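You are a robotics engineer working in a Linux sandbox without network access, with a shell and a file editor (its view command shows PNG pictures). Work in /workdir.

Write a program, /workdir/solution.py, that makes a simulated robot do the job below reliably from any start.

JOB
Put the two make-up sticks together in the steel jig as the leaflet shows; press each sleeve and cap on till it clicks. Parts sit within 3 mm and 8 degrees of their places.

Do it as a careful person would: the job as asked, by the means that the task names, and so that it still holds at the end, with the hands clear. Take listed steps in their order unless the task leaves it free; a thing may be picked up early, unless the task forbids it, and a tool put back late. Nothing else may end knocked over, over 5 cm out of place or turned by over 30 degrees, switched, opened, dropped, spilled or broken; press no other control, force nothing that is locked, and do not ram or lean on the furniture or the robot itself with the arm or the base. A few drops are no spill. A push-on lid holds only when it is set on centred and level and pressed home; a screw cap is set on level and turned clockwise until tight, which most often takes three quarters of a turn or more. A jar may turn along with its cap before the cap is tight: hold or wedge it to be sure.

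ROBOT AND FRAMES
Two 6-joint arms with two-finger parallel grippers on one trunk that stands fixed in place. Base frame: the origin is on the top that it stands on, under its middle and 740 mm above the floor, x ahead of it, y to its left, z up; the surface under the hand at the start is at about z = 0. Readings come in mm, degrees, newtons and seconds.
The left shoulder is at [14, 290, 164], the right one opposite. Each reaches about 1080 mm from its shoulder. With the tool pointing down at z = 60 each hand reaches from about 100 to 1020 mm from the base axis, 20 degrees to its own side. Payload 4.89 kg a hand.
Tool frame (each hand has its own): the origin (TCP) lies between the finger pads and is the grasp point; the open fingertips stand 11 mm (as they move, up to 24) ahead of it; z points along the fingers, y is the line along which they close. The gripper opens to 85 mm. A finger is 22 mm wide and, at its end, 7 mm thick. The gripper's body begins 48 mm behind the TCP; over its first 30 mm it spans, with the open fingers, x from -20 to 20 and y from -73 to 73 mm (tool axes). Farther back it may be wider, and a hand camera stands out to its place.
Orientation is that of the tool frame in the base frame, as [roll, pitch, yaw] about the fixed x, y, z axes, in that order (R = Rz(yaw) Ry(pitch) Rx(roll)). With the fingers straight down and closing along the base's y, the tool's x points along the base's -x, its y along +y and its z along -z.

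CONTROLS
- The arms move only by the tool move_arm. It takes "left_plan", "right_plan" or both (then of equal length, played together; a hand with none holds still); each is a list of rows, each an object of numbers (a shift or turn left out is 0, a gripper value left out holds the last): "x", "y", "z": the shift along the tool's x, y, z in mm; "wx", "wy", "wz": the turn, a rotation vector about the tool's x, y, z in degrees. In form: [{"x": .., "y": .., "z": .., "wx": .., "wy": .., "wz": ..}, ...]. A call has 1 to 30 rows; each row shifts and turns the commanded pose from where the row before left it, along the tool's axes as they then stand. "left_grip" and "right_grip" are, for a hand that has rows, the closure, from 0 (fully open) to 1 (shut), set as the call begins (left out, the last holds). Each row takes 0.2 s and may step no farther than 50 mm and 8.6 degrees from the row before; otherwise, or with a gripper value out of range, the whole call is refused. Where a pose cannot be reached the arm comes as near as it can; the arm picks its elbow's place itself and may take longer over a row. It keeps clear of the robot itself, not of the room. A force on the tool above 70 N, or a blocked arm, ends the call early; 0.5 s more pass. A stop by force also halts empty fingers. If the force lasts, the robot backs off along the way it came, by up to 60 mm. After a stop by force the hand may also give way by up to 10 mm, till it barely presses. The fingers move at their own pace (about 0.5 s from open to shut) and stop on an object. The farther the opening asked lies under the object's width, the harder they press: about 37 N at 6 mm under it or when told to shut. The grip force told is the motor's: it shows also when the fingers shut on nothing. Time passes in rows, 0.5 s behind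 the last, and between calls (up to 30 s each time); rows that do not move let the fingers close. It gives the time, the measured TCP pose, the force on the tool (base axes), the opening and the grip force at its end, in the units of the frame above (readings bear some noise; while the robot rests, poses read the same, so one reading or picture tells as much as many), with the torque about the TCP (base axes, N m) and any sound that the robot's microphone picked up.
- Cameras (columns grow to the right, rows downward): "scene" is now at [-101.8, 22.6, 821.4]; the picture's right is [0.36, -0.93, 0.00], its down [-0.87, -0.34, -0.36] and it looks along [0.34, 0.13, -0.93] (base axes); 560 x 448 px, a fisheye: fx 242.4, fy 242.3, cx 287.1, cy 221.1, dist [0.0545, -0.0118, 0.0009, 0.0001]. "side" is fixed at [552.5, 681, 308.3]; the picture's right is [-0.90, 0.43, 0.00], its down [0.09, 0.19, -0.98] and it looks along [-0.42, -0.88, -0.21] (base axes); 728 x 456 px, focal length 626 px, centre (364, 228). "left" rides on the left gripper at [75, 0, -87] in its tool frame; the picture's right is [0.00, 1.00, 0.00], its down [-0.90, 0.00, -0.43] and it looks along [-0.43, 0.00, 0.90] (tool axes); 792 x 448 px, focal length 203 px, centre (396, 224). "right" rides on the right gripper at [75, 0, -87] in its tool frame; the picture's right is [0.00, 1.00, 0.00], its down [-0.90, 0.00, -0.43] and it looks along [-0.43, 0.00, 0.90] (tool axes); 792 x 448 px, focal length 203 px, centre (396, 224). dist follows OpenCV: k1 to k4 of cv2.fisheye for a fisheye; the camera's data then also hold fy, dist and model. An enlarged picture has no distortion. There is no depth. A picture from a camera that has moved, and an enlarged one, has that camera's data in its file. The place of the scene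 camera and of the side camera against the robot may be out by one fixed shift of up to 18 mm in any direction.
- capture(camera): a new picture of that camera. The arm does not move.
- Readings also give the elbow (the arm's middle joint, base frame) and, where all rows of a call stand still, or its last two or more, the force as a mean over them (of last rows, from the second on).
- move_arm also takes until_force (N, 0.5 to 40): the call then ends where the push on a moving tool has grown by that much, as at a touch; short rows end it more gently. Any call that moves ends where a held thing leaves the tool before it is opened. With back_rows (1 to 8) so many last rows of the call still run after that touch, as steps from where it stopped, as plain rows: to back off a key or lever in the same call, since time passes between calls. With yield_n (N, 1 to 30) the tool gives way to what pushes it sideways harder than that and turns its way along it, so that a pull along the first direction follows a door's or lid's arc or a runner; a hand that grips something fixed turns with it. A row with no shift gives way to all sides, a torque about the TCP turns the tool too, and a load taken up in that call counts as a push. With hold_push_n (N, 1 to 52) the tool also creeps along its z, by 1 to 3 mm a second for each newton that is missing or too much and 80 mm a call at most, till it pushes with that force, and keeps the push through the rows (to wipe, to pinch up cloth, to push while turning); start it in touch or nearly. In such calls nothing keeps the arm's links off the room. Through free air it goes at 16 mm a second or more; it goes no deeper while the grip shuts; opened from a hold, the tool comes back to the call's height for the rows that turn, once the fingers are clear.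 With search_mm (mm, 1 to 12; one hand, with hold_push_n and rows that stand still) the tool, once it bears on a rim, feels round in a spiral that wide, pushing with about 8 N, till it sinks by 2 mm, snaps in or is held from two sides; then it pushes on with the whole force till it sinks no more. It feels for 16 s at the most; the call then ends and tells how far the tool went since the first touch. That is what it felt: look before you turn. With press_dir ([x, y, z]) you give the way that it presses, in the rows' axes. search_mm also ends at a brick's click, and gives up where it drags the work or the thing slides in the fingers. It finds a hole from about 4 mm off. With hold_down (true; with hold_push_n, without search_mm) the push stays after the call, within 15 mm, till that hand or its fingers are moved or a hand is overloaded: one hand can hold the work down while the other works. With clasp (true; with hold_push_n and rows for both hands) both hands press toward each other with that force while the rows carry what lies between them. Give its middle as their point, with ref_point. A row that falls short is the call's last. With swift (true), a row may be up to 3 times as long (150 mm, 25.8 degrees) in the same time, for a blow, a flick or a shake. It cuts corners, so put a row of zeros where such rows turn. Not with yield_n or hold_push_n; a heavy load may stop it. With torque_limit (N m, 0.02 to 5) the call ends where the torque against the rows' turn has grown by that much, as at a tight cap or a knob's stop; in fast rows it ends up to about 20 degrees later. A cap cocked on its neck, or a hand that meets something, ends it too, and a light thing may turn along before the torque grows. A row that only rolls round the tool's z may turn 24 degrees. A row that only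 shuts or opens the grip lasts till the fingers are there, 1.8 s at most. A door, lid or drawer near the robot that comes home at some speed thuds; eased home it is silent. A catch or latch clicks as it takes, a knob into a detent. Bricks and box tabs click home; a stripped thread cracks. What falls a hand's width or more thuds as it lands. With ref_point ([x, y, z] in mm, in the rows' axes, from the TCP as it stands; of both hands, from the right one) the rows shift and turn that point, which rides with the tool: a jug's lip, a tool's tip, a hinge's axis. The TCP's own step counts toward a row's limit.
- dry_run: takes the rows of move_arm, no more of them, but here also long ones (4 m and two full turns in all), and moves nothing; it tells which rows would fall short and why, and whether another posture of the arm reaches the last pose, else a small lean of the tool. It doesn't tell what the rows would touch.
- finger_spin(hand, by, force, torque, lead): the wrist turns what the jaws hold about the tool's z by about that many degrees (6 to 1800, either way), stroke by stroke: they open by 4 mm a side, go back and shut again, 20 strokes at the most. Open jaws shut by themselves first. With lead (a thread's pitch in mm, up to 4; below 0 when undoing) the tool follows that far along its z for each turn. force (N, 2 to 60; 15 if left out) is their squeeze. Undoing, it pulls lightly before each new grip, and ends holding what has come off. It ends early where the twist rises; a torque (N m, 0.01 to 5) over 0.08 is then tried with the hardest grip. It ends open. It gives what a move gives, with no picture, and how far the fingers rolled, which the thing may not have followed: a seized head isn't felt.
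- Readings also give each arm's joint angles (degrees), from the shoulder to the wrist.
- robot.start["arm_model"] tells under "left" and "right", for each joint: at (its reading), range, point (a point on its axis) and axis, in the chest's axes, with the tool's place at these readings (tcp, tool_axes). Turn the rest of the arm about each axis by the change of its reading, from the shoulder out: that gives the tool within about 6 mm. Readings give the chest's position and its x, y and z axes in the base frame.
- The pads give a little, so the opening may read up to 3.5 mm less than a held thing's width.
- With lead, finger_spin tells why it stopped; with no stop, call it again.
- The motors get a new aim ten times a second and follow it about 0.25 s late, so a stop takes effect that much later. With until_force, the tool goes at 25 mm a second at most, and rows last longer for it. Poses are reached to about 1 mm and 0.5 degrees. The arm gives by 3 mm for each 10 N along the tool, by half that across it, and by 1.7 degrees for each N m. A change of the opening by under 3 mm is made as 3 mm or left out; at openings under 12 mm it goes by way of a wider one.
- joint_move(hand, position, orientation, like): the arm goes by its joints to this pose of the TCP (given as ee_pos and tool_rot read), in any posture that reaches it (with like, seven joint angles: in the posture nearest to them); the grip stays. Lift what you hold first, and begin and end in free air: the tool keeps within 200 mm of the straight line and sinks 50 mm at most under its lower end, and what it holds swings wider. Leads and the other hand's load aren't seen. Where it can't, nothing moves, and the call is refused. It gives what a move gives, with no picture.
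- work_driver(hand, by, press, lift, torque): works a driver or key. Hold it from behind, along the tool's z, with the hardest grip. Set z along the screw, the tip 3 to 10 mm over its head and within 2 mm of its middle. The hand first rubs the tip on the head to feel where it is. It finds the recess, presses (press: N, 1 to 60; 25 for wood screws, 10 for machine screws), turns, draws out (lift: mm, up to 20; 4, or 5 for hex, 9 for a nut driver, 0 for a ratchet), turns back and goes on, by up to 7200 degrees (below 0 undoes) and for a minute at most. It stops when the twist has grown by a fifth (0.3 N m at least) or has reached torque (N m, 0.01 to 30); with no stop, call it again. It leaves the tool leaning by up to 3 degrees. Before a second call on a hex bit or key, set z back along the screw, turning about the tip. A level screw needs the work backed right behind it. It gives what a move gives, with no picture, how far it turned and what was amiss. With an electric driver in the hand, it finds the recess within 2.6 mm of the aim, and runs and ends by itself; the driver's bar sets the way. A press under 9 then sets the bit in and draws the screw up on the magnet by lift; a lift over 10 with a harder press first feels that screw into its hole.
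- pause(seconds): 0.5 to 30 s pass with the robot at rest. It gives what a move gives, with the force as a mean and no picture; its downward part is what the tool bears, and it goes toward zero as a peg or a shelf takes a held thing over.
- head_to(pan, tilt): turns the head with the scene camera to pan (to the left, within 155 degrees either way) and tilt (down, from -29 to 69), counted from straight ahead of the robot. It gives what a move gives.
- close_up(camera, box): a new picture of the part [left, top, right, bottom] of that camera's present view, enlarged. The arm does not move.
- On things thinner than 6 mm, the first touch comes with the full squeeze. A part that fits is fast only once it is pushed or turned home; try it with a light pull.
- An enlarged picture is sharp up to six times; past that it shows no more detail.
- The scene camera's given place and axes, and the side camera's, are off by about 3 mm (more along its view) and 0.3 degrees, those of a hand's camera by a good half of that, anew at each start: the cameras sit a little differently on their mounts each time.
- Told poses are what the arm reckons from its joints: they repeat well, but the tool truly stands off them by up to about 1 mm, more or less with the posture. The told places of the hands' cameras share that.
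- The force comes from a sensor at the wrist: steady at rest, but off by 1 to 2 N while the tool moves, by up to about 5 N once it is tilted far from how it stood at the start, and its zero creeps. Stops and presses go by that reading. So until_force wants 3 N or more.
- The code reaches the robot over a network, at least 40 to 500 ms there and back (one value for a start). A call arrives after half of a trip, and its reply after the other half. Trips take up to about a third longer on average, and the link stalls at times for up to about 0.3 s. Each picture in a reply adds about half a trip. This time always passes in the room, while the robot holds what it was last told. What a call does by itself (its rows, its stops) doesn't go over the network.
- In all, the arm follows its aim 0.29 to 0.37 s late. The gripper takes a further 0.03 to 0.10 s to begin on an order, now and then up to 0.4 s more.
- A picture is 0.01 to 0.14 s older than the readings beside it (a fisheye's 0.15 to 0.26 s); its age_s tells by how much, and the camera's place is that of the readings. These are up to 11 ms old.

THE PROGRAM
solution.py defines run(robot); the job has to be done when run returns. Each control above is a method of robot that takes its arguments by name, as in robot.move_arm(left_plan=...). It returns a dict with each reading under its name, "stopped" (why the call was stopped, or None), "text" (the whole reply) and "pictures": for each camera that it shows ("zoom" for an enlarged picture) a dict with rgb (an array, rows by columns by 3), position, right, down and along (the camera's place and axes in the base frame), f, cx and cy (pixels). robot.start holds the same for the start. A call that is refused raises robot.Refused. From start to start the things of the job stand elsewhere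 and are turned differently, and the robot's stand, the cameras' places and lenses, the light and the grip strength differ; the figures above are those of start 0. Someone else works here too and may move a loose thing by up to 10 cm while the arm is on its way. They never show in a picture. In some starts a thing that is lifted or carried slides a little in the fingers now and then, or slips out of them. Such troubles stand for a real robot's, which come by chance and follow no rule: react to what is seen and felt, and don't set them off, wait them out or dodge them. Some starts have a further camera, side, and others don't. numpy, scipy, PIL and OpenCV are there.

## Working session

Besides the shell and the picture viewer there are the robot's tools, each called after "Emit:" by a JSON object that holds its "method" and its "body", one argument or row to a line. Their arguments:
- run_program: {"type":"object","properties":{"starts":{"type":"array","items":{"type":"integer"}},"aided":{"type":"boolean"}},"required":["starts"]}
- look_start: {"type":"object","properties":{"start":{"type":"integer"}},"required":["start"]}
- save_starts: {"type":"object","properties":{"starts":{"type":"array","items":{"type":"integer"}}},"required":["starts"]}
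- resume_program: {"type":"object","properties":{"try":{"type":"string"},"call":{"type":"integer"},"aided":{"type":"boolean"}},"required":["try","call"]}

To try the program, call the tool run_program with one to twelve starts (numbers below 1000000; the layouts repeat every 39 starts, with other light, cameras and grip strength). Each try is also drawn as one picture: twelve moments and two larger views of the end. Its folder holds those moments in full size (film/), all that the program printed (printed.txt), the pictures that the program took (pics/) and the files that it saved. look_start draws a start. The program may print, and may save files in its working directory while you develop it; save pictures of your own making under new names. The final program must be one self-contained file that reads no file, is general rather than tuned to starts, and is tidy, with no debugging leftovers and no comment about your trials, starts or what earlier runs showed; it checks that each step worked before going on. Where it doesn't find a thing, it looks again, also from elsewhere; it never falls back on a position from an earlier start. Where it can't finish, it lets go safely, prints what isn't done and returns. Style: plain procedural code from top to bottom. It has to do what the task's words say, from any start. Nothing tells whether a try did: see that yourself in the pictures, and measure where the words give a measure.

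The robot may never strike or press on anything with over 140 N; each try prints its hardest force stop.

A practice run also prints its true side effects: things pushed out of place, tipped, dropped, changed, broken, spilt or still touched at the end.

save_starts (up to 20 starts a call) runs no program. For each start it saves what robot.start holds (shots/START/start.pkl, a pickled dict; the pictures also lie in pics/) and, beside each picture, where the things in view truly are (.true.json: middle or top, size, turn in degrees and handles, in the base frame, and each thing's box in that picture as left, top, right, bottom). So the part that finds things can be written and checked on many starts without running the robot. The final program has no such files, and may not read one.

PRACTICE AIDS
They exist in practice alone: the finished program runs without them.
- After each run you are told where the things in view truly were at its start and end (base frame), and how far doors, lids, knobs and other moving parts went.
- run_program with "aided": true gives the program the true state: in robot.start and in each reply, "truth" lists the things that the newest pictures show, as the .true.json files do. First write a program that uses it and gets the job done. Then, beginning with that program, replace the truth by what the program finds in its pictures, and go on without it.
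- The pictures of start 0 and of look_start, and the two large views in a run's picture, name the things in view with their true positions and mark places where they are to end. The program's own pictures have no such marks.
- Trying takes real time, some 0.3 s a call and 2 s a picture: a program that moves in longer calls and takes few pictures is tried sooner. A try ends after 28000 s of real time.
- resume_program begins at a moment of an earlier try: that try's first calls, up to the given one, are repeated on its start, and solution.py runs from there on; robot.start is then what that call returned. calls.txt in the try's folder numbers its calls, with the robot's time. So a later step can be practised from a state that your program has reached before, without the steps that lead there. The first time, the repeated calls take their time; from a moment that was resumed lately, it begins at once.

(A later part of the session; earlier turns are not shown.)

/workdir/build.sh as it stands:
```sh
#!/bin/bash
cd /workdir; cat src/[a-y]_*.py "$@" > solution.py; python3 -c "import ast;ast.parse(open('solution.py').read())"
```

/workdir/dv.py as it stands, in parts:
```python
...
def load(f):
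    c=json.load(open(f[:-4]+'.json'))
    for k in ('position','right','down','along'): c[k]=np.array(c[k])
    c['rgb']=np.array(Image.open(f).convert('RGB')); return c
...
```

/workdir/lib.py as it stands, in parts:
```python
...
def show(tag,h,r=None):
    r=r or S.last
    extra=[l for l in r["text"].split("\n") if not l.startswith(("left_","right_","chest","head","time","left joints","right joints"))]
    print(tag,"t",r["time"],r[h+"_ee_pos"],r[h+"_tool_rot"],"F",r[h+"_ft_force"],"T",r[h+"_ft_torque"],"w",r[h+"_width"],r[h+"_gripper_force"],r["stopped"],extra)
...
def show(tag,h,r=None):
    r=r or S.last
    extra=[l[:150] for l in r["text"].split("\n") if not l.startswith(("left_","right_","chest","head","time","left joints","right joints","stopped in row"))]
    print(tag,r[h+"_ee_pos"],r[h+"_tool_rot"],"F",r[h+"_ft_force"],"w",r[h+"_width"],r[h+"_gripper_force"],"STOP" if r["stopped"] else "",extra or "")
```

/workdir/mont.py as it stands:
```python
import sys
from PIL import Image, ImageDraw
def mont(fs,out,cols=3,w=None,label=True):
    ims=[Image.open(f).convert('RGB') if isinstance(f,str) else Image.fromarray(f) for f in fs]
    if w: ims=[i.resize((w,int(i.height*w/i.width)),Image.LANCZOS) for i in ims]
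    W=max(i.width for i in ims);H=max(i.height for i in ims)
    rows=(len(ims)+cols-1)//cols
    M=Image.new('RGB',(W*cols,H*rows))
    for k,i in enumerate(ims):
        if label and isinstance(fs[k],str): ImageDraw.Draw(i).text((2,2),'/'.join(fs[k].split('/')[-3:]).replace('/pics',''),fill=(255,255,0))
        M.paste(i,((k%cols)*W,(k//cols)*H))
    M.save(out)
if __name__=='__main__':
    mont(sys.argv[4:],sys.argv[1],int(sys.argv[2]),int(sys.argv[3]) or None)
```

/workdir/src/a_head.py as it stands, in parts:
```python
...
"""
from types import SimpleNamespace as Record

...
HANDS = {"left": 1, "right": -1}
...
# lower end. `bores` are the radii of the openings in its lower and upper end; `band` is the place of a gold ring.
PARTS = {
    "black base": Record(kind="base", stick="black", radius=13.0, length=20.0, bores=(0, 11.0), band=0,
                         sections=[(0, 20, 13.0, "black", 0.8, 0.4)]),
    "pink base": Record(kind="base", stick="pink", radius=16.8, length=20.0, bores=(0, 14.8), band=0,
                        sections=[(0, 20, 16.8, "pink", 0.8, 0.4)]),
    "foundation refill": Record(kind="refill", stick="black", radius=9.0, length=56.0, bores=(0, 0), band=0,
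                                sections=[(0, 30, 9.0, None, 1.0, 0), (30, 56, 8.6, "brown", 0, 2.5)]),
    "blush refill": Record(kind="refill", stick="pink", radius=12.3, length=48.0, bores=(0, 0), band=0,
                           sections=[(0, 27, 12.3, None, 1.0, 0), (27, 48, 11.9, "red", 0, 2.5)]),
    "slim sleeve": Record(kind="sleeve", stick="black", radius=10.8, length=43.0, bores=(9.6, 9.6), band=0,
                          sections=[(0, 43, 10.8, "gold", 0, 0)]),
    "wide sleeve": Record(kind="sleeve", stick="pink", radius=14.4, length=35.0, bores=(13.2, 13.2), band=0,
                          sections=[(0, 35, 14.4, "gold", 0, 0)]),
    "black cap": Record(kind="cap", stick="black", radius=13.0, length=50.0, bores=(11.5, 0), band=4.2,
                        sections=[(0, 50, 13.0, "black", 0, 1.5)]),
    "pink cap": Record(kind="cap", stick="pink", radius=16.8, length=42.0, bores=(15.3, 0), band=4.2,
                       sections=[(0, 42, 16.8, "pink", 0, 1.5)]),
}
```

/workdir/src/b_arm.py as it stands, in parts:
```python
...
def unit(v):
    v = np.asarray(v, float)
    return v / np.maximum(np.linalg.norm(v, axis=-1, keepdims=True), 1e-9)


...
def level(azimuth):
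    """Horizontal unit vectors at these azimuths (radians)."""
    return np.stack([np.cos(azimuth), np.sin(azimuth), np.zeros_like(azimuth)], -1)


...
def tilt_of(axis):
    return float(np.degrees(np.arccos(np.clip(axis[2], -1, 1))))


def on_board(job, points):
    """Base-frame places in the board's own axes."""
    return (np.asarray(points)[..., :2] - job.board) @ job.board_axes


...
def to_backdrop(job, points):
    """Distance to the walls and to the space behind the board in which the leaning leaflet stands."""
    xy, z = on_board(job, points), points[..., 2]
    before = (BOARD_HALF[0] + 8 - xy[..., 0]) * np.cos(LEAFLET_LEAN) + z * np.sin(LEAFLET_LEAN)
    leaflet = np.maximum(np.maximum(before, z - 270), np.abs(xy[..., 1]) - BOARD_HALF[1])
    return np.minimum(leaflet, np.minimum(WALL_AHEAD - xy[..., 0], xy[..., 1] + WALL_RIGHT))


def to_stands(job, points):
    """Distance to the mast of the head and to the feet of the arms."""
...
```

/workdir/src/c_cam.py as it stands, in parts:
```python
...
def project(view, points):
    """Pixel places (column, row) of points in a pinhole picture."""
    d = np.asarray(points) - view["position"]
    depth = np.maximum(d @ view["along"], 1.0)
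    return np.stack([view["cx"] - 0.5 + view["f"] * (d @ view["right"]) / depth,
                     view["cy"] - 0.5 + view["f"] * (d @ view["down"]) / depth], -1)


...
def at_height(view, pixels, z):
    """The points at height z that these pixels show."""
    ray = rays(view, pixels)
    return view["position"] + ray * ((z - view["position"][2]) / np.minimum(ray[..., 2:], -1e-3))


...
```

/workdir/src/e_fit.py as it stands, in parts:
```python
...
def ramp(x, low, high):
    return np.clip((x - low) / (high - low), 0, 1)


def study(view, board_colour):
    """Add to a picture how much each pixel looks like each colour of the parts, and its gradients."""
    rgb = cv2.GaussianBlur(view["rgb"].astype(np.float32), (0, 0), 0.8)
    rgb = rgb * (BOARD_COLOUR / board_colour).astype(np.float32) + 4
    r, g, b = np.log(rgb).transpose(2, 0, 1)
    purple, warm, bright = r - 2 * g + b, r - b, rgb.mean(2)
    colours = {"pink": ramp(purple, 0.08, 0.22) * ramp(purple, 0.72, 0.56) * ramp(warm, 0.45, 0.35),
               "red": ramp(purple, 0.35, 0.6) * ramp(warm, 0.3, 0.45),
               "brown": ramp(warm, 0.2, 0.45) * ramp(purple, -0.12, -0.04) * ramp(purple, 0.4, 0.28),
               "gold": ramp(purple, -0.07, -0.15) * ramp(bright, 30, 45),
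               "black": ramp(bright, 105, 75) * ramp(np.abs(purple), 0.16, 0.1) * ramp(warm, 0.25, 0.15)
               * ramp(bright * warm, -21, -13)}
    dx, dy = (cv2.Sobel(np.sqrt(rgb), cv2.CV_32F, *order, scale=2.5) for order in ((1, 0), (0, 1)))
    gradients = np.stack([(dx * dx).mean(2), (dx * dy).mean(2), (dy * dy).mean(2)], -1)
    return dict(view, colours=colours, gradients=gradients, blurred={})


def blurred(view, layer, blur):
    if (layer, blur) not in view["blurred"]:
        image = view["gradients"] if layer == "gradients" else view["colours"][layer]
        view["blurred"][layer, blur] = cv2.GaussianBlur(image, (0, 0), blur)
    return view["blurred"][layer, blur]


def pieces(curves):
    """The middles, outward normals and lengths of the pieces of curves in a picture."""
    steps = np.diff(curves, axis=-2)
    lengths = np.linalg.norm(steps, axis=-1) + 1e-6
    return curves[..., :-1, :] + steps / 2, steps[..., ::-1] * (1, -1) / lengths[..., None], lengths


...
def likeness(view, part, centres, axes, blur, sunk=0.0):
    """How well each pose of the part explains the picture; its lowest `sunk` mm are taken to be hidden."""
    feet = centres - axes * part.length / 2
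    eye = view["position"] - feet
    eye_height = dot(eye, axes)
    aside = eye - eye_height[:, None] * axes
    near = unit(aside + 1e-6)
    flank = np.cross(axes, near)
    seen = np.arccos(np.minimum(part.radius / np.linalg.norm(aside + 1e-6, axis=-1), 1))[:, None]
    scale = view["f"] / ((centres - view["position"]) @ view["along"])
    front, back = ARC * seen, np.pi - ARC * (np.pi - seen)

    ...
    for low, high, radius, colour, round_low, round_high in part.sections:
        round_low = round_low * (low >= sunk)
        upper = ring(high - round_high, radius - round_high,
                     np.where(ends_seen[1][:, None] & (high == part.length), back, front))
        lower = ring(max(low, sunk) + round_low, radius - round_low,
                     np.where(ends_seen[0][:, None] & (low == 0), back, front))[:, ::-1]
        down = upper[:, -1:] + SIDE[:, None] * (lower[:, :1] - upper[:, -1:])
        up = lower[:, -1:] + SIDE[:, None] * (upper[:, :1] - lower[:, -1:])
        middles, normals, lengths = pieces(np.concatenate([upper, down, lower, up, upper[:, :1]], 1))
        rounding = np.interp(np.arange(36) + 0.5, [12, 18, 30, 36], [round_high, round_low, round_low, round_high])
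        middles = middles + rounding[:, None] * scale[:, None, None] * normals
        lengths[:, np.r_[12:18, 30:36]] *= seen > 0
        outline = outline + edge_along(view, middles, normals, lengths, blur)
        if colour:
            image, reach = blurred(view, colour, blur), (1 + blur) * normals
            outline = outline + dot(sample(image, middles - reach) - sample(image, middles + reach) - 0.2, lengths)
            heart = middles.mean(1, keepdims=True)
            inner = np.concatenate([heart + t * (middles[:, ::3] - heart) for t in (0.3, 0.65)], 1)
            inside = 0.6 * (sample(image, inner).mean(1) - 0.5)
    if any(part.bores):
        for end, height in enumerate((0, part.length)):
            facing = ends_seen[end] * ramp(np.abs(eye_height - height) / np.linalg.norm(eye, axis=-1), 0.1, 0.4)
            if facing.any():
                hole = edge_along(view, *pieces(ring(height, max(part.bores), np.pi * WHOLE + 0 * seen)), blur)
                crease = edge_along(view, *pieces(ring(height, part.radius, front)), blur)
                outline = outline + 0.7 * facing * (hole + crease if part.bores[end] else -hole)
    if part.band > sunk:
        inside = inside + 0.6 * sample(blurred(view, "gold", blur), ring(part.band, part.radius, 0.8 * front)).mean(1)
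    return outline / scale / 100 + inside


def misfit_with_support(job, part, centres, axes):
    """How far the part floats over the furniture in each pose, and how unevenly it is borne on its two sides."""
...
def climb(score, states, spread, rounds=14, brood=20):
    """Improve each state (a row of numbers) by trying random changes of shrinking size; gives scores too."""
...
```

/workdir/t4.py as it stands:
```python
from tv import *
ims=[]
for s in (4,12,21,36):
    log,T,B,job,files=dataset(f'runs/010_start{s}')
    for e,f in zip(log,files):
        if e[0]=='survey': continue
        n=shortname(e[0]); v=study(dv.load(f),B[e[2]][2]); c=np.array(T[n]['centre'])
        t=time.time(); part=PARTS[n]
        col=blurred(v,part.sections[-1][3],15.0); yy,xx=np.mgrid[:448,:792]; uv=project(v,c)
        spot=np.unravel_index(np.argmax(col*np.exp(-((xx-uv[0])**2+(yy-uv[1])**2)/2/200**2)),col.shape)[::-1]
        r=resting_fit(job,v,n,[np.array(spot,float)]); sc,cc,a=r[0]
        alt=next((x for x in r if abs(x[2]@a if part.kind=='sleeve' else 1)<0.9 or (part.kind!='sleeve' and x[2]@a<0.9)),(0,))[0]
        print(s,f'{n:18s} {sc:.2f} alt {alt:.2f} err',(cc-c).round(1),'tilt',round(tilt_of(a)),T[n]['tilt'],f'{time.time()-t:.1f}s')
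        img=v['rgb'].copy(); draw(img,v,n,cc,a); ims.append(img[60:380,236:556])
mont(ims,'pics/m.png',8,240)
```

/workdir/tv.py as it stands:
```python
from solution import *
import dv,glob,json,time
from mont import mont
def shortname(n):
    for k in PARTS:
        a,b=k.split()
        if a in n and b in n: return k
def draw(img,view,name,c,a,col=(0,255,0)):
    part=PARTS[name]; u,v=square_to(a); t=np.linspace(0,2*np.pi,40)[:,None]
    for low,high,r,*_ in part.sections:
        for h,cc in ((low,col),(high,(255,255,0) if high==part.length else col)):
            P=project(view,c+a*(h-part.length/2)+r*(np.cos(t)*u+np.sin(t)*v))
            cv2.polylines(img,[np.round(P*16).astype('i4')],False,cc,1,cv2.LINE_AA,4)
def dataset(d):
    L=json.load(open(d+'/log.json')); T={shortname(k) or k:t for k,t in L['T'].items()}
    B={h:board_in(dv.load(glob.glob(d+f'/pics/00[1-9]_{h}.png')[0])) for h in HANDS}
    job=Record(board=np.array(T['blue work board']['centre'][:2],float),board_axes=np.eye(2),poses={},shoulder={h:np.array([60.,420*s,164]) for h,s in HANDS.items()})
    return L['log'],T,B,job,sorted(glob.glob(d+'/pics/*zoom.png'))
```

```bash
cd /workdir; python3 - <<'EOF'
s=open('src/a_head.py').read()
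i=s.index("PARTS = {")
s=s[:i]+'''PARTS = {
    "black base": Record(kind="base", stick="black", radius=13.0, length=20.0, bores=(0, 11.2), band=0,
                         sections=[(0, 20, 13.0, "black", 0.6, 0.2)]),
    "pink base": Record(kind="base", stick="pink", radius=17.0, length=20.0, bores=(0, 15.2), band=0,
                        sections=[(0, 20, 17.0, "pink", 0.6, 0.2)]),
    "foundation refill": Record(kind="refill", stick="black", radius=8.8, length=56.0, bores=(0, 0), band=0,
                                sections=[(0, 29.6, 8.8, None, 0.8, 0), (29.6, 56, 8.4, "brown", 0, 2.0)]),
    "blush refill": Record(kind="refill", stick="pink", radius=12.5, length=48.0, bores=(0, 0), band=0,
                           sections=[(0, 28.5, 12.5, None, 0.8, 0), (28.5, 48, 12.1, "red", 0, 2.0)]),
    "slim sleeve": Record(kind="sleeve", stick="black", radius=10.8, length=43.0, bores=(9.4, 9.4), band=0,
                          sections=[(0, 43, 10.8, "gold", 0, 0)]),
    "wide sleeve": Record(kind="sleeve", stick="pink", radius=14.7, length=35.0, bores=(13.3, 13.3), band=0,
                          sections=[(0, 35, 14.7, "gold", 0, 0)]),
    "black cap": Record(kind="cap", stick="black", radius=13.0, length=50.0, bores=(11.2, 0), band=4.2,
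                        sections=[(0, 50, 13.0, "black", 0, 1.0)]),
    "pink cap": Record(kind="cap", stick="pink", radius=17.0, length=42.0, bores=(15.2, 0), band=4.2,
                       sections=[(0, 42, 17.0, "pink", 0, 1.0)]),
}
'''
open('src/a_head.py','w').write(s)
s=open('src/e_fit.py').read()
a=s.index("        middles, normals, lengths = pieces(np.concatenate([upper"); b=s.index("        lengths[:, np.r_")
s=s[:a]+'''        loop = np.concatenate([upper, down, lower, up], 1)
        outward = unit(np.roll(loop, -1, 1) - np.roll(loop, 1, 1))[..., ::-1] * (1, -1)
        rounding = np.interp(np.arange(36), [12, 18, 30, 36], [round_high, round_low, round_low, round_high])
        loop = loop + rounding[:, None] * scale[:, None, None] * outward
        middles, normals, lengths = pieces(np.concatenate([loop, loop[:, :1]], 1))
'''+s[b:]
open('src/e_fit.py','w').write(s)
EOF
cat > src/f_find.py <<'EOF'


# ---------------------------------------------------------------- finding the loose parts


def pixels_per_mm(view, point):
    return view["f"] / ((point - view["position"]) @ view["along"])


def spots_of(job, view, colour):
    """Pixels at which a patch of this colour, about as large as a part, lies in the open."""
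    scale = pixels_per_mm(view, at_height(view, (view["cx"], view["cy"]), 20.0))
    scale = min(scale, pixels_per_mm(view, at_height(view, np.array(view["rgb"].shape[1::-1]) / 2, 20.0)))
    patches = blurred(view, colour, round(4 * scale)) - 0.6 * blurred(view, colour, round(14 * scale))
    peaks = (patches == ndimage.maximum_filter(patches, round(24 * scale))) & (patches > 0.1)
    spots = np.argwhere(peaks)[np.argsort(-patches[peaks])][:, ::-1]
    sight = at_height(view, spots[:, None], np.linspace(20, min(260, view["position"][2]), 9)[:, None])
    in_the_open = np.minimum(to_backdrop(job, sight) + 8, to_stands(job, sight)).min(1, initial=99) > 0
    return spots[in_the_open & (np.abs(on_board(job, sight[:, 0])[:, 1]) < TABLE_HALF)][:7]


def resting_fit(job, view, name, spot):
    """The best pose of a part that rests near this pixel: its score, centre and axis."""
    part, dice = PARTS[name], np.random.default_rng(0)
    scale = pixels_per_mm(view, at_height(view, spot, 20.0))

    def score(states, blur):
        centres, axes = states[:, :3], unit(states[:, 3:])
        floating, uneven = misfit_with_support(job, part, centres, axes)
        askew = ramp(np.minimum(np.abs(axes[:, 2]), np.hypot(axes[:, 0], axes[:, 1])), 0.05, 0.35)
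        return (likeness(view, part, centres, axes, blur) - 0.004 * np.minimum(floating ** 2, 150)
                - askew * 0.06 * np.clip(uneven - 1, 0, 5))

    axes = level(np.sort(dice.uniform(0, 2 * np.pi, (4, 200))).ravel())
    axes[:, 2] = np.repeat([99, -99, 0, 0, 1.5], [100, 100, 200, 200, 200])
    axes = unit(axes)
    low, high = part.sections[-1][:2]
    offsets = axes * ((low + high - part.length) / 2 + dice.normal(0, (high - low) / 6, (800, 1)))
    heights = np.abs(axes[:, 2:]) * part.length / 2 + np.hypot(axes[:, :1], axes[:, 1:2]) * part.radius + 5
    centres = at_height(view, spot, heights + offsets[:, 2:]) - offsets + dice.normal(0, 3, (800, 3)) * (1, 1, 0)
    centres[:, 2] -= misfit_with_support(job, part, centres, axes)[0]
    states = np.c_[centres, axes]
    states = states[score(states, round(2 * scale)).reshape(8, 100).argmax(1) + np.arange(0, 800, 100)]
    for blur, size in ((1.5, 2.5), (0.5, 1.2), (0.35, 0.5)):
        blur = round(max(blur * scale, 0.7), 1)
        states, scores = climb(lambda s: score(s, blur), states, size * np.array([1, 1, 1, 0.05, 0.05, 0.05]))
        best = states[scores.argmax()]
        states = np.r_[states[scores > scores.max() - 0.4], [best * (1, 1, 1, -1, -1, -1)]]
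    centre, axis = best[:3], unit(best[3:])
    if part.kind == "sleeve" and axis[2] < 0:
        axis = -axis
    return scores.max(), centre, axis


def overlap(name, pose, other, other_pose):
    """Whether two parts would take up the same place, as seen from above."""
    cores = [centre + np.linspace(-1, 1, 5)[:, None] * axis * max(PARTS[n].length / 2 - 8, 0)
             for n, (centre, axis) in ((name, pose), (other, other_pose))]
    apart = np.linalg.norm((cores[0][:, None] - cores[1])[..., :2], axis=-1).min()
    return apart < 0.7 * (PARTS[name].radius + PARTS[other].radius)


def parts_in(job, views, names):
    """The poses of those of the named parts that the pictures show."""
    fits = []
    for view in views:
        spots = {colour: spots_of(job, view, colour) for colour in {PARTS[n].sections[-1][3] for n in names}}
        for name in names:
            for spot in spots[PARTS[name].sections[-1][3]]:
                score, centre, axis = resting_fit(job, view, name, spot)
                fits.append((score, name, (centre, axis)))
    taken = {name: job.poses[name] for name in job.seated}
    job.dbg = fits
    for score, name, pose in sorted(fits, key=lambda fit: -fit[0]):
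        if score > 0.6 and name not in taken and not any(overlap(name, pose, *item) for item in taken.items()):
            taken[name] = pose
    return {name: taken[name] for name in names if name in taken}
EOF
sed -i 's/^WALL_AHEAD, WALL_RIGHT = .*/WALL_AHEAD, WALL_RIGHT, TABLE_HALF = 410.0, 638.0, 600.0  # from the middle of the board/' src/a_head.py
./build.sh; cat > t6.py <<'EOF'
from tv import *
ims=[]
for s in (4,12,21,36):
    log,T,B,job,files=dataset(f'runs/010_start{s}'); job.seated=[]
    views=[]
    for h,f in zip(HANDS,files):
        v=dv.load(f); v['position'][:2]+=job.board-B[h][0]; views.append(study(v,B[h][2]))
    t=time.time(); P=parts_in(job,views,list(PARTS)); print(s,len(job.dbg),'fits',round(time.time()-t,1),'s')
    for n in PARTS:
        c=np.array(T[n]['centre']); good=[round(f[0],2).item() for f in job.dbg if f[1]==n and np.linalg.norm(f[2][0]-c)<12]; bad=max([f[0] for f in job.dbg if f[1]==n and np.linalg.norm(f[2][0]-c)>=12],default=0)
        print(f'  {n:18s}',(P[n][0]-c).round(0) if n in P else None,round(tilt_of(P[n][1])) if n in P else '',T[n]['tilt'],good,round(bad,2))
    for v in views:
        img=v['rgb'].copy()
        for n in P: draw(img,v,n,*P[n])
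        ims.append(img)
mont(ims,'pics/m.png',2)
EOF
python3 t6.py
```

```text
4 85 fits 19.3 s
  black base         [-1. -0.  0.] 4 0 [1.93, 1.93] 1.38
  pink base          [1. 0. 4.] 12 0 [2.0, 2.0, 2.0, 2.11, 2.11] 1.6
  foundation refill  [ 0. -1.  0.] 1 0 [1.57, 1.44] -0.04
  blush refill       [ 0. -2. -0.] 1 0 [2.4, 2.4, 1.87] 0
  slim sleeve        [1. 0. 0.] 88 90 [1.79, 1.79] 1.1
  wide sleeve        [0. 4. 2.] 23 0 [1.53, 1.53, 1.67, 1.68] 1.45
  black cap          [2. 0. 0.] 101 100 [2.51, 2.49, 2.51, 2.91, 2.91] 1.82
  pink cap           [-1. -2.  1.] 89 90 [2.29, 2.39, 2.04, 2.04, 2.04, 2.04] 2.31
12 89 fits 20.2 s
  black base         [1. 1. 2.] 42 42 [1.94, 1.76, 1.78] 1.14
  pink base          [2. 1. 3.] 5 0 [2.3, 2.3, 2.05, 2.05] 1.34
  foundation refill  [ 1. -1. -0.] 1 0 [1.38, 1.98, 1.97] 0.63
  blush refill       [ 0. -2.  0.] 90 91 [2.3, 2.3, 2.06] 0
  slim sleeve        [ 2.  0. -1.] 90 90 [1.86, 1.86, 1.93, 1.93] 1.65
  wide sleeve        [ 2.  0. -0.] 2 0 [1.25, 1.25, 2.25, 2.24] 1.33
  black cap          [ 1. -2.  1.] 93 90 [1.93, 1.93, 2.06] 1.78
  pink cap           [ 1. -2.  4.] 97 90 [1.46, 1.94, 1.94, 2.08, 2.08, 2.08, 2.08, 2.09] 2.19
21 91 fits 21.9 s
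  black base         [1. 0. 1.] 4 0 [1.65, 2.09, 2.09] 1.16
  pink base          [-1.  3.  2.] 4 0 [2.33, 2.34, 2.09, 2.07] 1.34
  foundation refill  [ 0. -1.  1.] 86 90 [2.01, 2.01, 2.14, 2.14] 0.15
  blush refill       [-2. -0. -1.] 1 0 [2.14, 2.14, 1.71] 0
  slim sleeve        [1. 1. 1.] 85 90 [1.92, 1.92, 2.05, 2.05] 1.29
  wide sleeve        [-1. -0.  0.] 7 0 [1.49, 1.49, 1.37, 1.37] 1.43
  black cap          [ 1. -3.  1.] 87 90 [2.04, 2.04] 1.69
  pink cap           [ 1. -0.  3.] 94 90 [2.13, 2.13, 2.13, 2.13, 2.27, 2.26, 2.27, 2.27] 2.19
36 93 fits 21.4 s
  black base         [ 6. -1.  0.] 26 24 [2.11, 2.11, 2.08, 2.08] 1.54
  pink base          [190. -53.   9.] 65 0 [2.2, 2.2, 2.23, 2.23] 1.55
  foundation refill  [ 2. -0. -0.] 1 0 [1.57, 1.73, 1.73] 0.35
  blush refill       [ 6. -0.  0.] 91 90 [2.26, 2.25, 2.1] 0.56
  slim sleeve        [2. 1. 1.] 86 90 [1.97, 1.97, 2.02, 2.02] 1.77
  wide sleeve        [ 6. -1. -2.] 3 0 [2.7, 2.7, 1.29, 1.28] 1.41
  black cap          [4. 0. 2.] 94 90 [1.99, 1.99, 1.55, 1.55] 1.96
  pink cap           [-180.   40.    5.] 176 90 [1.97, 2.27, 2.28, 1.83, 1.98, 1.98, 1.98] 2.34
```

```bash
cd /workdir; python3 - <<'EOF'
s=open('src/e_fit.py').read()
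s=s.replace("outline = outline + 0.7 * facing * (hole + crease if part.bores[end] else -hole)","outline = outline + facing * detail * (hole + crease if part.bores[end] else -hole)")
s=s.replace("    if any(part.bores):\n","    if any(part.bores):\n        detail = 0.2 + 0.5 * ramp(scale / blur, 1.0, 2.5)\n")
open('src/e_fit.py','w').write(s)
s=open('src/f_find.py').read()
a=s.index("def parts_in")
s=s[:a]+'''def parts_in(job, views, names):
    """The poses of those of the named parts that the pictures show."""
    found = {}
    job.dbg = []
    for colour in {PARTS[name].sections[-1][3] for name in names}:
        spots = [(view, spot) for view in views for spot in spots_of(job, view, colour)]
        choices = []
        for name in names:
            if PARTS[name].sections[-1][3] == colour:
                fits = [(name, *resting_fit(job, view, name, spot)) for view, spot in spots]
                job.dbg += [(f[1], f[0], f[2:]) for f in fits]
                choices.append([None] + [fit for fit in fits if fit[1] > LEAST_SCORE and not any(
                    overlap(name, fit[2:], other, job.poses[other]) for other in job.seated)])
        sets = [[fit for fit in choice if fit] for choice in itertools.product(*choices)]
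        sets = [s for s in sets if len(s) < 2 or not overlap(s[0][0], s[0][2:], s[1][0], s[1][2:])]
        found.update({fit[0]: fit[2:] for fit in max(sets, key=lambda s: sum(fit[1] - LEAST_SCORE for fit in s))})
    return found
'''
s=s.replace("\n\ndef pixels_per_mm","\nLEAST_SCORE = 0.8\n\n\ndef pixels_per_mm",1)
s=s.replace("peaks = (patches == ndimage.maximum_filter(patches, round(24 * scale))) & (patches > 0.1)","peaks = (patches == ndimage.maximum_filter(patches, round(28 * scale))) & (patches > 0.1)")
s=s.replace("""    scale = pixels_per_mm(view, at_height(view, (view["cx"], view["cy"]), 20.0))
    scale = min(scale, pixels_per_mm(view, at_height(view, np.array(view["rgb"].shape[1::-1]) / 2, 20.0)))
""","""    scale = pixels_per_mm(view, at_height(view, np.array(view["rgb"].shape[1::-1]) / 2, 20.0))
""")
s=s.replace("round(4 * scale)) - 0.6 * blurred(view, colour, round(14 * scale))","round(6 * scale)) - 0.6 * blurred(view, colour, round(16 * scale))")
s=s.replace("(patches > 0.1)","(patches > 0.08)")
open('src/f_find.py','w').write(s)
s=open('src/a_head.py').read()
s=s.replace("from types import","import itertools\nfrom types import")
open('src/a_head.py','w').write(s)
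EOF
./build.sh; python3 t6.py; python3 t4.py | awk '{print}' | grep -E "base|wide|black cap"
```

```text
4 70 fits 18.1 s
  black base         [-1. -0.  1.] 4 0 [1.65] 1.19
  pink base          [1. 0. 3.] 9 0 [1.63, 1.63, 1.73] 1.4
  foundation refill  [ 0. -1.  0.] 1 0 [1.57, 1.44] -0.04
  blush refill       [ 0. -2.  0.] 2 0 [2.4, 1.87] 0
  slim sleeve        [ 1. -0.  1.] 88 90 [1.79] 0.97
  wide sleeve        [ 2. -0.  0.] 5 0 [1.23, 1.3, 1.33, 1.33] 1.29
  black cap          [ 2.  1. -0.] 100 100 [2.42, 2.42, 2.69, 2.69] 1.58
  pink cap           [-0. -2.  1.] 89 90 [2.17, 2.19, 1.96] 1.93
12 73 fits 18.1 s
  black base         [1. 1. 2.] 41 42 [1.69, 1.63] 0.97
  pink base          [2. 0. 2.] 4 0 [1.92, 1.73] 1.13
  foundation refill  [ 1. -1. -0.] 2 0 [1.38, 1.98] 0.63
  blush refill       [ 1. -2.  1.] 92 91 [2.3, 2.06] 0
  slim sleeve        [2. 1. 1.] 87 90 [1.86, 1.72] 1.5
  wide sleeve        [ 2.  1. -1.] 2 0 [1.11, 1.07, 1.88] 1.2
  black cap          [ 1. -1.  0.] 90 90 [1.93, 2.01] 1.6
  pink cap           [ 0.  4. 12.] 144 90 [1.92] 1.92
21 70 fits 18.1 s
  black base         [0. 0. 1.] 4 0 [1.4, 1.8] 1.25
  pink base          [-1.  3.  1.] 4 0 [1.98, 1.98, 1.77] 1.18
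  foundation refill  [-0. -0.  1.] 86 90 [2.01, 2.14] 0.15
  blush refill       [-2.  0. -0.] 1 0 [2.14, 1.71] 0
  slim sleeve        [ 1. -2. -1.] 90 90 [1.89, 1.89] 1.12
  wide sleeve        [-1. -0.  1.] 7 0 [1.16, 1.16, 1.02] 1.33
  black cap          [-2. -9.  0.] 92 90 [2.06, 2.05, 2.12] 1.89
  pink cap           [ 1. -0.  3.] 95 90 [2.09, 2.09, 2.12, 2.12] 1.99
36 81 fits 20.0 s
  black base         [ 6. -1.  1.] 26 24 [1.85, 1.8] 1.33
  pink base          [ 3. -1.  3.] 7 0 [1.84, 1.83, 1.9, 1.9] 1.35
  foundation refill  [ 2. -0. -0.] 1 0 [1.57, 1.73] 0.26
  blush refill       [6. 2. 3.] 92 90 [2.25, 2.1] 0.48
  slim sleeve        [ 3.  1. -1.] 90 90 [1.77, 1.98] 1.61
  wide sleeve        [ 6.  0. -0.] 4 0 [2.34, 2.34, 1.06, 1.06] 1.26
  black cap          [ 4. -0.  1.] 91 90 [1.89, 1.56] 1.68
  pink cap           [4. 1. 2.] 87 90 [1.99, 1.99, 1.92] 2.0Traceback (most recent call last):
  File "/workdir/t4.py", line 11, in <module>
    r=resting_fit(job,v,n,[np.array(spot,float)]); sc,cc,a=r[0]
  File "/workdir/solution.py", line 618, in resting_fit
    states = states[score(states, round(2 * scale)).reshape(8, 100).argmax(1) + np.arange(0, 800, 100)]
                                  ~~~~~^^^^^^^^^^^
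TypeError: type numpy.ndarray doesn't define __round__ method
```

```bash
cd /workdir; cat > t7.py <<'EOF'
from tv import *
ims=[]
for s,names in ((36,['wide sleeve','black cap']),(12,['pink cap','wide sleeve']),(21,['black cap','wide sleeve']),(4,['black cap','blush refill'])):
    log,T,B,job,files=dataset(f'runs/010_start{s}'); job.seated=[]
    for n in names:
      for h,f in zip(HANDS,files):
        v=dv.load(f); v['position'][:2]+=job.board-B[h][0]; v=study(v,B[h][2])
        c=np.array(T[n]['centre']); uv=project(v,c)
        sp=[p for p in spots_of(job,v,PARTS[n].sections[-1][3]) if np.linalg.norm(p-uv)<40]
        if not sp: continue
        sc,cc,a=resting_fit(job,v,n,sp[0])
        w=dict(v,f=v['f']*4,cx=(v['cx']-uv[0]+40)*4,cy=(v['cy']-uv[1]+40)*4)
        M=np.array([[4,0,(-uv[0]+40.5)*4-0.5],[0,4,(-uv[1]+40.5)*4-0.5]])
        img=cv2.warpAffine(v['rgb'],M,(320,320),flags=cv2.INTER_CUBIC); draw(img,w,n,cc,a)
        cv2.putText(img,f'{s} {h} {sc:.2f} t{tilt_of(a):.0f} sc{pixels_per_mm(v,cc):.2f}',(4,16),0,0.5,(255,255,0)); ims.append(img)
        ims.append(cv2.warpAffine((np.stack([v['colours'][PARTS[n].sections[-1][3]]]*3,-1)*255).astype('u1'),M,(320,320)))
mont(ims,'pics/m.png',8,230)
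EOF
python3 t7.py
```

```text
(no output)
```

View /workdir/pics/m.png

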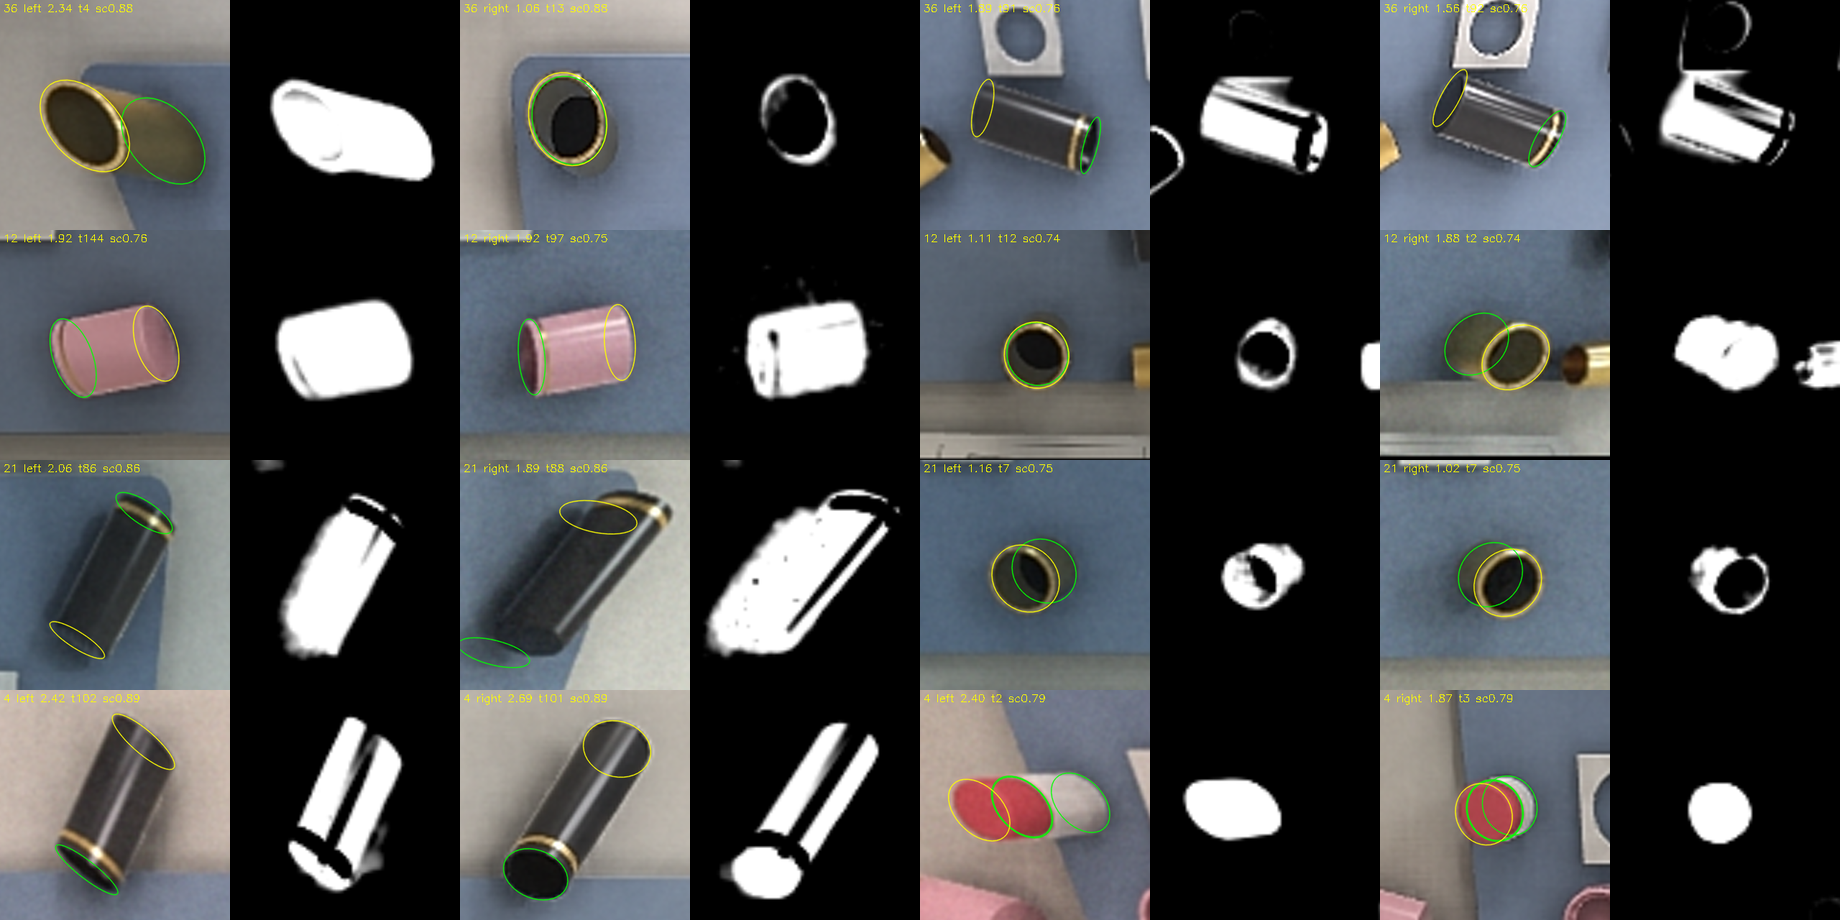

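```bash
cd /workdir; python3 - <<'EOF'
s=open('src/e_fit.py').read()
s=s.replace("ramp(bright * warm, -21, -13)","ramp(bright * warm, -15, -9)")
s=s.replace('"gold": ramp(purple, -0.07, -0.15)','"gold": ramp(purple, -0.06, -0.14)')
open('src/e_fit.py','w').write(s)
EOF
cat > src/f_find.py <<'EOF'


# ---------------------------------------------------------------- finding the loose parts

LEAST_SCORE = 0.7


def pixels_per_mm(view, point):
    return view["f"] / ((point - view["position"]) @ view["along"])


def shows(view, point, margin):
    """Whether the point lies in the picture with this many mm around it."""
    pixel, border = project(view, point), margin * pixels_per_mm(view, point)
    return bool(np.all((pixel > border) & (pixel < np.array(view["rgb"].shape[1::-1]) - border)))


def sightings(job, views, colour):
    """Where patches of this colour, about as large as a part, lie in the open: (view, pixel, place on the table)."""
    seen = []
    for view in views:
        scale = pixels_per_mm(view, at_height(view, np.array(view["rgb"].shape[1::-1]) / 2, 20.0))
        patches = blurred(view, colour, round(6 * scale)) - 0.6 * blurred(view, colour, round(16 * scale))
        peaks = (patches == ndimage.maximum_filter(patches, round(28 * scale))) & (patches > 0.06)
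        pixels = np.argwhere(peaks)[np.argsort(-patches[peaks])][:, ::-1]
        sight = at_height(view, pixels[:, None], np.linspace(25, min(260, view["position"][2]), 9)[:, None])
        in_the_open = np.minimum(to_backdrop(job, sight) + 8, to_stands(job, sight)).min(1, initial=99) > 0
        in_the_open &= np.abs(on_board(job, sight[:, 0])[:, 1]) < TABLE_HALF
        for pixel, place in list(zip(pixels[in_the_open], sight[in_the_open, 0]))[:7]:
            if all(np.linalg.norm(place - other) > 12 for _, _, other in seen):
                seen.append((view, pixel, place))
    return seen


def resting_guesses(job, part, view, pixel):
    """Eight groups of poses (centre, axis) of a part that rests at this pixel: standing, lying or leaning."""
    dice = np.random.default_rng(0)
    axes = level(np.sort(dice.uniform(0, 2 * np.pi, (4, 200))).ravel())
    axes[:, 2] = np.repeat([99, -99, 0, 0, 1.5], [100, 100, 200, 200, 200])
    axes = unit(axes)
    low, high = part.sections[-1][:2]
    offsets = axes * ((low + high - part.length) / 2 + dice.normal(0, (high - low) / 6, (800, 1)))
    heights = np.abs(axes[:, 2:]) * part.length / 2 + np.hypot(axes[:, :1], axes[:, 1:2]) * part.radius + 5
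    centres = at_height(view, pixel, heights + offsets[:, 2:]) - offsets + dice.normal(0, 3, (800, 3)) * (1, 1, 0)
    centres[:, 2] -= misfit_with_support(job, part, centres, axes)[0]
    return np.c_[centres, axes].reshape(8, 100, 6)


def resting_fit(job, views, name, sighting):
    """The pose of a resting part that explains a sighting best: its score, centre and axis."""
    part, (first_view, pixel, place) = PARTS[name], sighting
    views = [view for view in views if view is first_view or shows(view, place, 25)]

    def score(states, blur_mm):
        centres, axes = states[:, :3], unit(states[:, 3:])
        floating, uneven = misfit_with_support(job, part, centres, axes)
        askew = ramp(np.minimum(np.abs(axes[:, 2]), np.hypot(axes[:, 0], axes[:, 1])), 0.05, 0.35)
        scores = [likeness(view, part, centres, axes, round(max(blur_mm * pixels_per_mm(view, place), 0.7), 1))
                  for view in views]
        return (0.7 * np.mean(scores, 0) + 0.3 * np.max(scores, 0)
                - 0.004 * np.minimum(floating ** 2, 150) - askew * 0.06 * np.clip(uneven - 1, 0, 10))

    states = np.array([group[score(group, 2.0).argmax()] for group in resting_guesses(job, part, first_view, pixel)])
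    for blur_mm, size in ((1.5, 2.5), (0.5, 1.2), (0.35, 0.5)):
        states, scores = climb(lambda s: score(s, blur_mm), states, size * np.array([1, 1, 1, 0.05, 0.05, 0.05]))
        best = states[scores.argmax()]
        if scores.max() < LEAST_SCORE / 2:
            break
        states = np.r_[states[scores > scores.max() - 0.4], [best * (1, 1, 1, -1, -1, -1)]]
    centre, axis = best[:3], unit(best[3:])
    return scores.max(), centre, -axis if part.kind == "sleeve" and axis[2] < 0 else axis


def overlap(name, pose, other, other_pose):
    """Whether two parts would take up the same place, as seen from above."""
    cores = [centre + np.linspace(-1, 1, 5)[:, None] * axis * max(PARTS[n].length / 2 - 8, 0)
             for n, (centre, axis) in ((name, pose), (other, other_pose))]
    apart = np.linalg.norm((cores[0][:, None] - cores[1])[..., :2], axis=-1).min()
    return apart < 0.7 * (PARTS[name].radius + PARTS[other].radius)


def parts_in(job, views, names):
    """The poses of those of the named parts that the pictures show."""
    found = {}
    job.dbg = []
    for colour in {PARTS[name].sections[-1][3] for name in names}:
        seen = sightings(job, views, colour)
        choices = []
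        for name in names:
            if PARTS[name].sections[-1][3] == colour:
                fits = [(name, *resting_fit(job, views, name, sighting)) for sighting in seen]
                job.dbg += [(f[1], f[0], f[2:]) for f in fits]
                choices.append([None] + [fit for fit in fits if fit[1] > LEAST_SCORE and not any(
                    overlap(name, fit[2:], other, job.poses[other]) for other in job.seated)])
        sets = [[fit for fit in choice if fit] for choice in itertools.product(*choices)]
        sets = [s for s in sets if len(s) < 2 or not overlap(s[0][0], s[0][2:], s[1][0], s[1][2:])]
        found.update({fit[0]: fit[2:] for fit in max(sets, key=lambda s: sum(fit[1] - LEAST_SCORE for fit in s))})
    return found
EOF
./build.sh; python3 t6.py;  cat > t4.py <<'EOF'
from tv import *
ims=[]
for s in (4,12,21,36):
    log,T,B,job,files=dataset(f'runs/010_start{s}'); job.seated=[]
    for e,f in zip(log,files):
        if e[0]=='survey': continue
        n=shortname(e[0]); v=study(dv.load(f),B[e[2]][2]); c=np.array(T[n]['centre'])
        t=time.time(); part=PARTS[n]
        S=sorted(sightings(job,[v],part.sections[-1][3]),key=lambda s:np.linalg.norm(s[2]-c))
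        sc,cc,a=resting_fit(job,[v],n,S[0])
        print(s,f'{n:18s} {sc:.2f} err',(cc-c).round(1),'tilt',round(tilt_of(a)),T[n]['tilt'],len(S))
        img=v['rgb'].copy(); draw(img,v,n,cc,a); ims.append(img[60:380,236:556])
mont(ims,'pics/m.png',8,240)
EOF
python3 t4.py
```

```text
4 61 fits 18.1 s
  black base         [-1. -0.  1.] 4 0 [1.65] 1.05
  pink base          [1. 0. 3.] 7 0 [1.65, 1.65] 1.29
  foundation refill  [ 1. -1.  0.] 1 0 [1.49, 1.49] -0.08
  blush refill       [0. 0. 2.] 2 0 [2.15, 2.14] 0
  slim sleeve        [ 1. -0.  1.] 87 90 [1.77] 0.87
  wide sleeve        [ 2.  0. -1.] 3 0 [1.25, 1.25, 1.25] 1.31
  black cap          [ 1. -0.  1.] 100 100 [2.5, 2.5, 2.5] 1.58
  pink cap           [-0. -1.  2.] 91 90 [2.05, 2.06, 2.06] 1.63
12 55 fits 14.3 s
  black base         [ 1.  2. -3.] 25 42 [1.53] 0.96
  pink base          [2. 0. 2.] 5 0 [1.83] 1.07
  foundation refill  [ 1.  1. -3.] 1 0 [1.73, 1.73] 0.37
  blush refill       [ 1. -1.  2.] 92 91 [2.11] 0
  slim sleeve        [ 2.  1. -1.] 88 90 [1.82] 1.05
  wide sleeve        [ 3.  0. -0.] 3 0 [1.53, 1.53] 1.09
  black cap          [ 1.  0. -2.] 90 90 [2.16] 1.22
  pink cap           [ 1. -1.  3.] 96 90 [1.78, 1.78] 1.55
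21 49 fits 16.2 s
  black base         [ 0. -2.  3.] 8 0 [1.44] 1.08
  pink base          [-1.  2.  0.] 2 0 [1.78, 1.79] 1.11
  foundation refill  [ 0. -1.  1.] 87 90 [2.05] 0.08
  blush refill       [-2.  1.  1.] 1 0 [1.84, 1.84] 0
  slim sleeve        [ 0. -1.  3.] 86 90 [1.85] 0.9
  wide sleeve        [ 0. -0.  0.] 4 0 [1.07, 1.07] 1.25
  black cap          [-0. -2.  2.] 93 90 [2.19, 2.19] 1.08
  pink cap           [0. 1. 2.] 87 90 [1.96, 1.98] 1.45
36 61 fits 17.1 s
  black base         [ 5. -2.  0.] 25 24 [1.5] 0.89
  pink base          [3. 0. 1.] 5 0 [1.67, 1.67] 1.2
  foundation refill  [ 3. -1.  1.] 3 0 [1.37, 1.37] 0.19
  blush refill       [ 5. -1. -1.] 90 90 [1.84] 0.34
  slim sleeve        [3. 1. 0.] 88 90 [1.77] 1.11
  wide sleeve        [ 5. -1. -2.] 2 0 [1.65, 1.65] 1.07
  black cap          [4. 0. 2.] 92 90 [1.72] 1.26
  pink cap           [4. 0. 2.] 86 90 [1.88, 1.88] 1.55
4 black base         1.38 err [ 0.4 -0.3  1.6] tilt 1 0 3
4 slim sleeve        1.52 err [1.1 0.9 2.4] tilt 86 90 2
4 black cap          2.14 err [0.8 0.8 1.1] tilt 101 100 3
4 wide sleeve        1.37 err [-0.1 -1.   1. ] tilt 1 0 2
4 foundation refill  1.42 err [-0.7 -0.4  1. ] tilt 3 0 1
4 pink base          2.00 err [-0.1  0.4  1.2] tilt 0 0 2
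4 blush refill       1.84 err [0.3 0.8 0.7] tilt 0 0 1
4 pink cap           2.32 err [ 0.2 -0.  -0.3] tilt 90 90 1
12 black base         1.61 err [ 0.5  1.8 -1.7] tilt 20 42 3
12 foundation refill  1.46 err [ 0.6 -1.8  1.3] tilt 4 0 1
12 slim sleeve        1.68 err [ 0.9 -0.4  2.2] tilt 87 90 3
12 black cap          1.90 err [0.4 0.1 0.9] tilt 89 90 7
12 wide sleeve        1.46 err [ 1.2 -0.2  0.8] tilt 1 0 3
12 pink cap           2.35 err [0.6 0.6 2.4] tilt 85 90 1
12 blush refill       1.82 err [ 0.7 -0.4  1. ] tilt 91 91 1
12 pink base          1.86 err [0.9 1.3 2.1] tilt 1 0 1
21 black cap          1.76 err [ 0.7  2.5 -2.4] tilt 90 90 4
21 black base         1.23 err [-0.7  1.9  0.1] tilt 3 0 3
21 foundation refill  1.64 err [ 1.4  2.4 -0.9] tilt 88 90 1
21 slim sleeve        1.66 err [-1.  -0.4 -2.4] tilt 90 90 2
21 pink cap           2.44 err [ 1.5  2.2 -0. ] tilt 88 90 1
21 wide sleeve        1.41 err [ 2.1  0.8 -2. ] tilt 1 0 2
21 pink base          2.01 err [-0.6 -0.3  0.4] tilt 0 0 1
21 blush refill       1.83 err [-0.3  1.8  0.7] tilt 1 0 1
36 foundation refill  1.46 err [1.4 2.2 0. ] tilt 1 0 1
36 black base         1.31 err [ 1.5  0.1 -3. ] tilt 24 24 3
36 black cap          2.01 err [-0.9  1.9 -2.1] tilt 90 90 5
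36 slim sleeve        1.67 err [ 1.4 -2.8 -2.7] tilt 90 90 1
36 pink base          1.95 err [-2.7  0.7  2.5] tilt 2 0 1
36 pink cap           2.42 err [-0.9  2.1  2.7] tilt 87 90 1
36 blush refill       1.80 err [-0.5 -0.4  1.1] tilt 90 90 1
```

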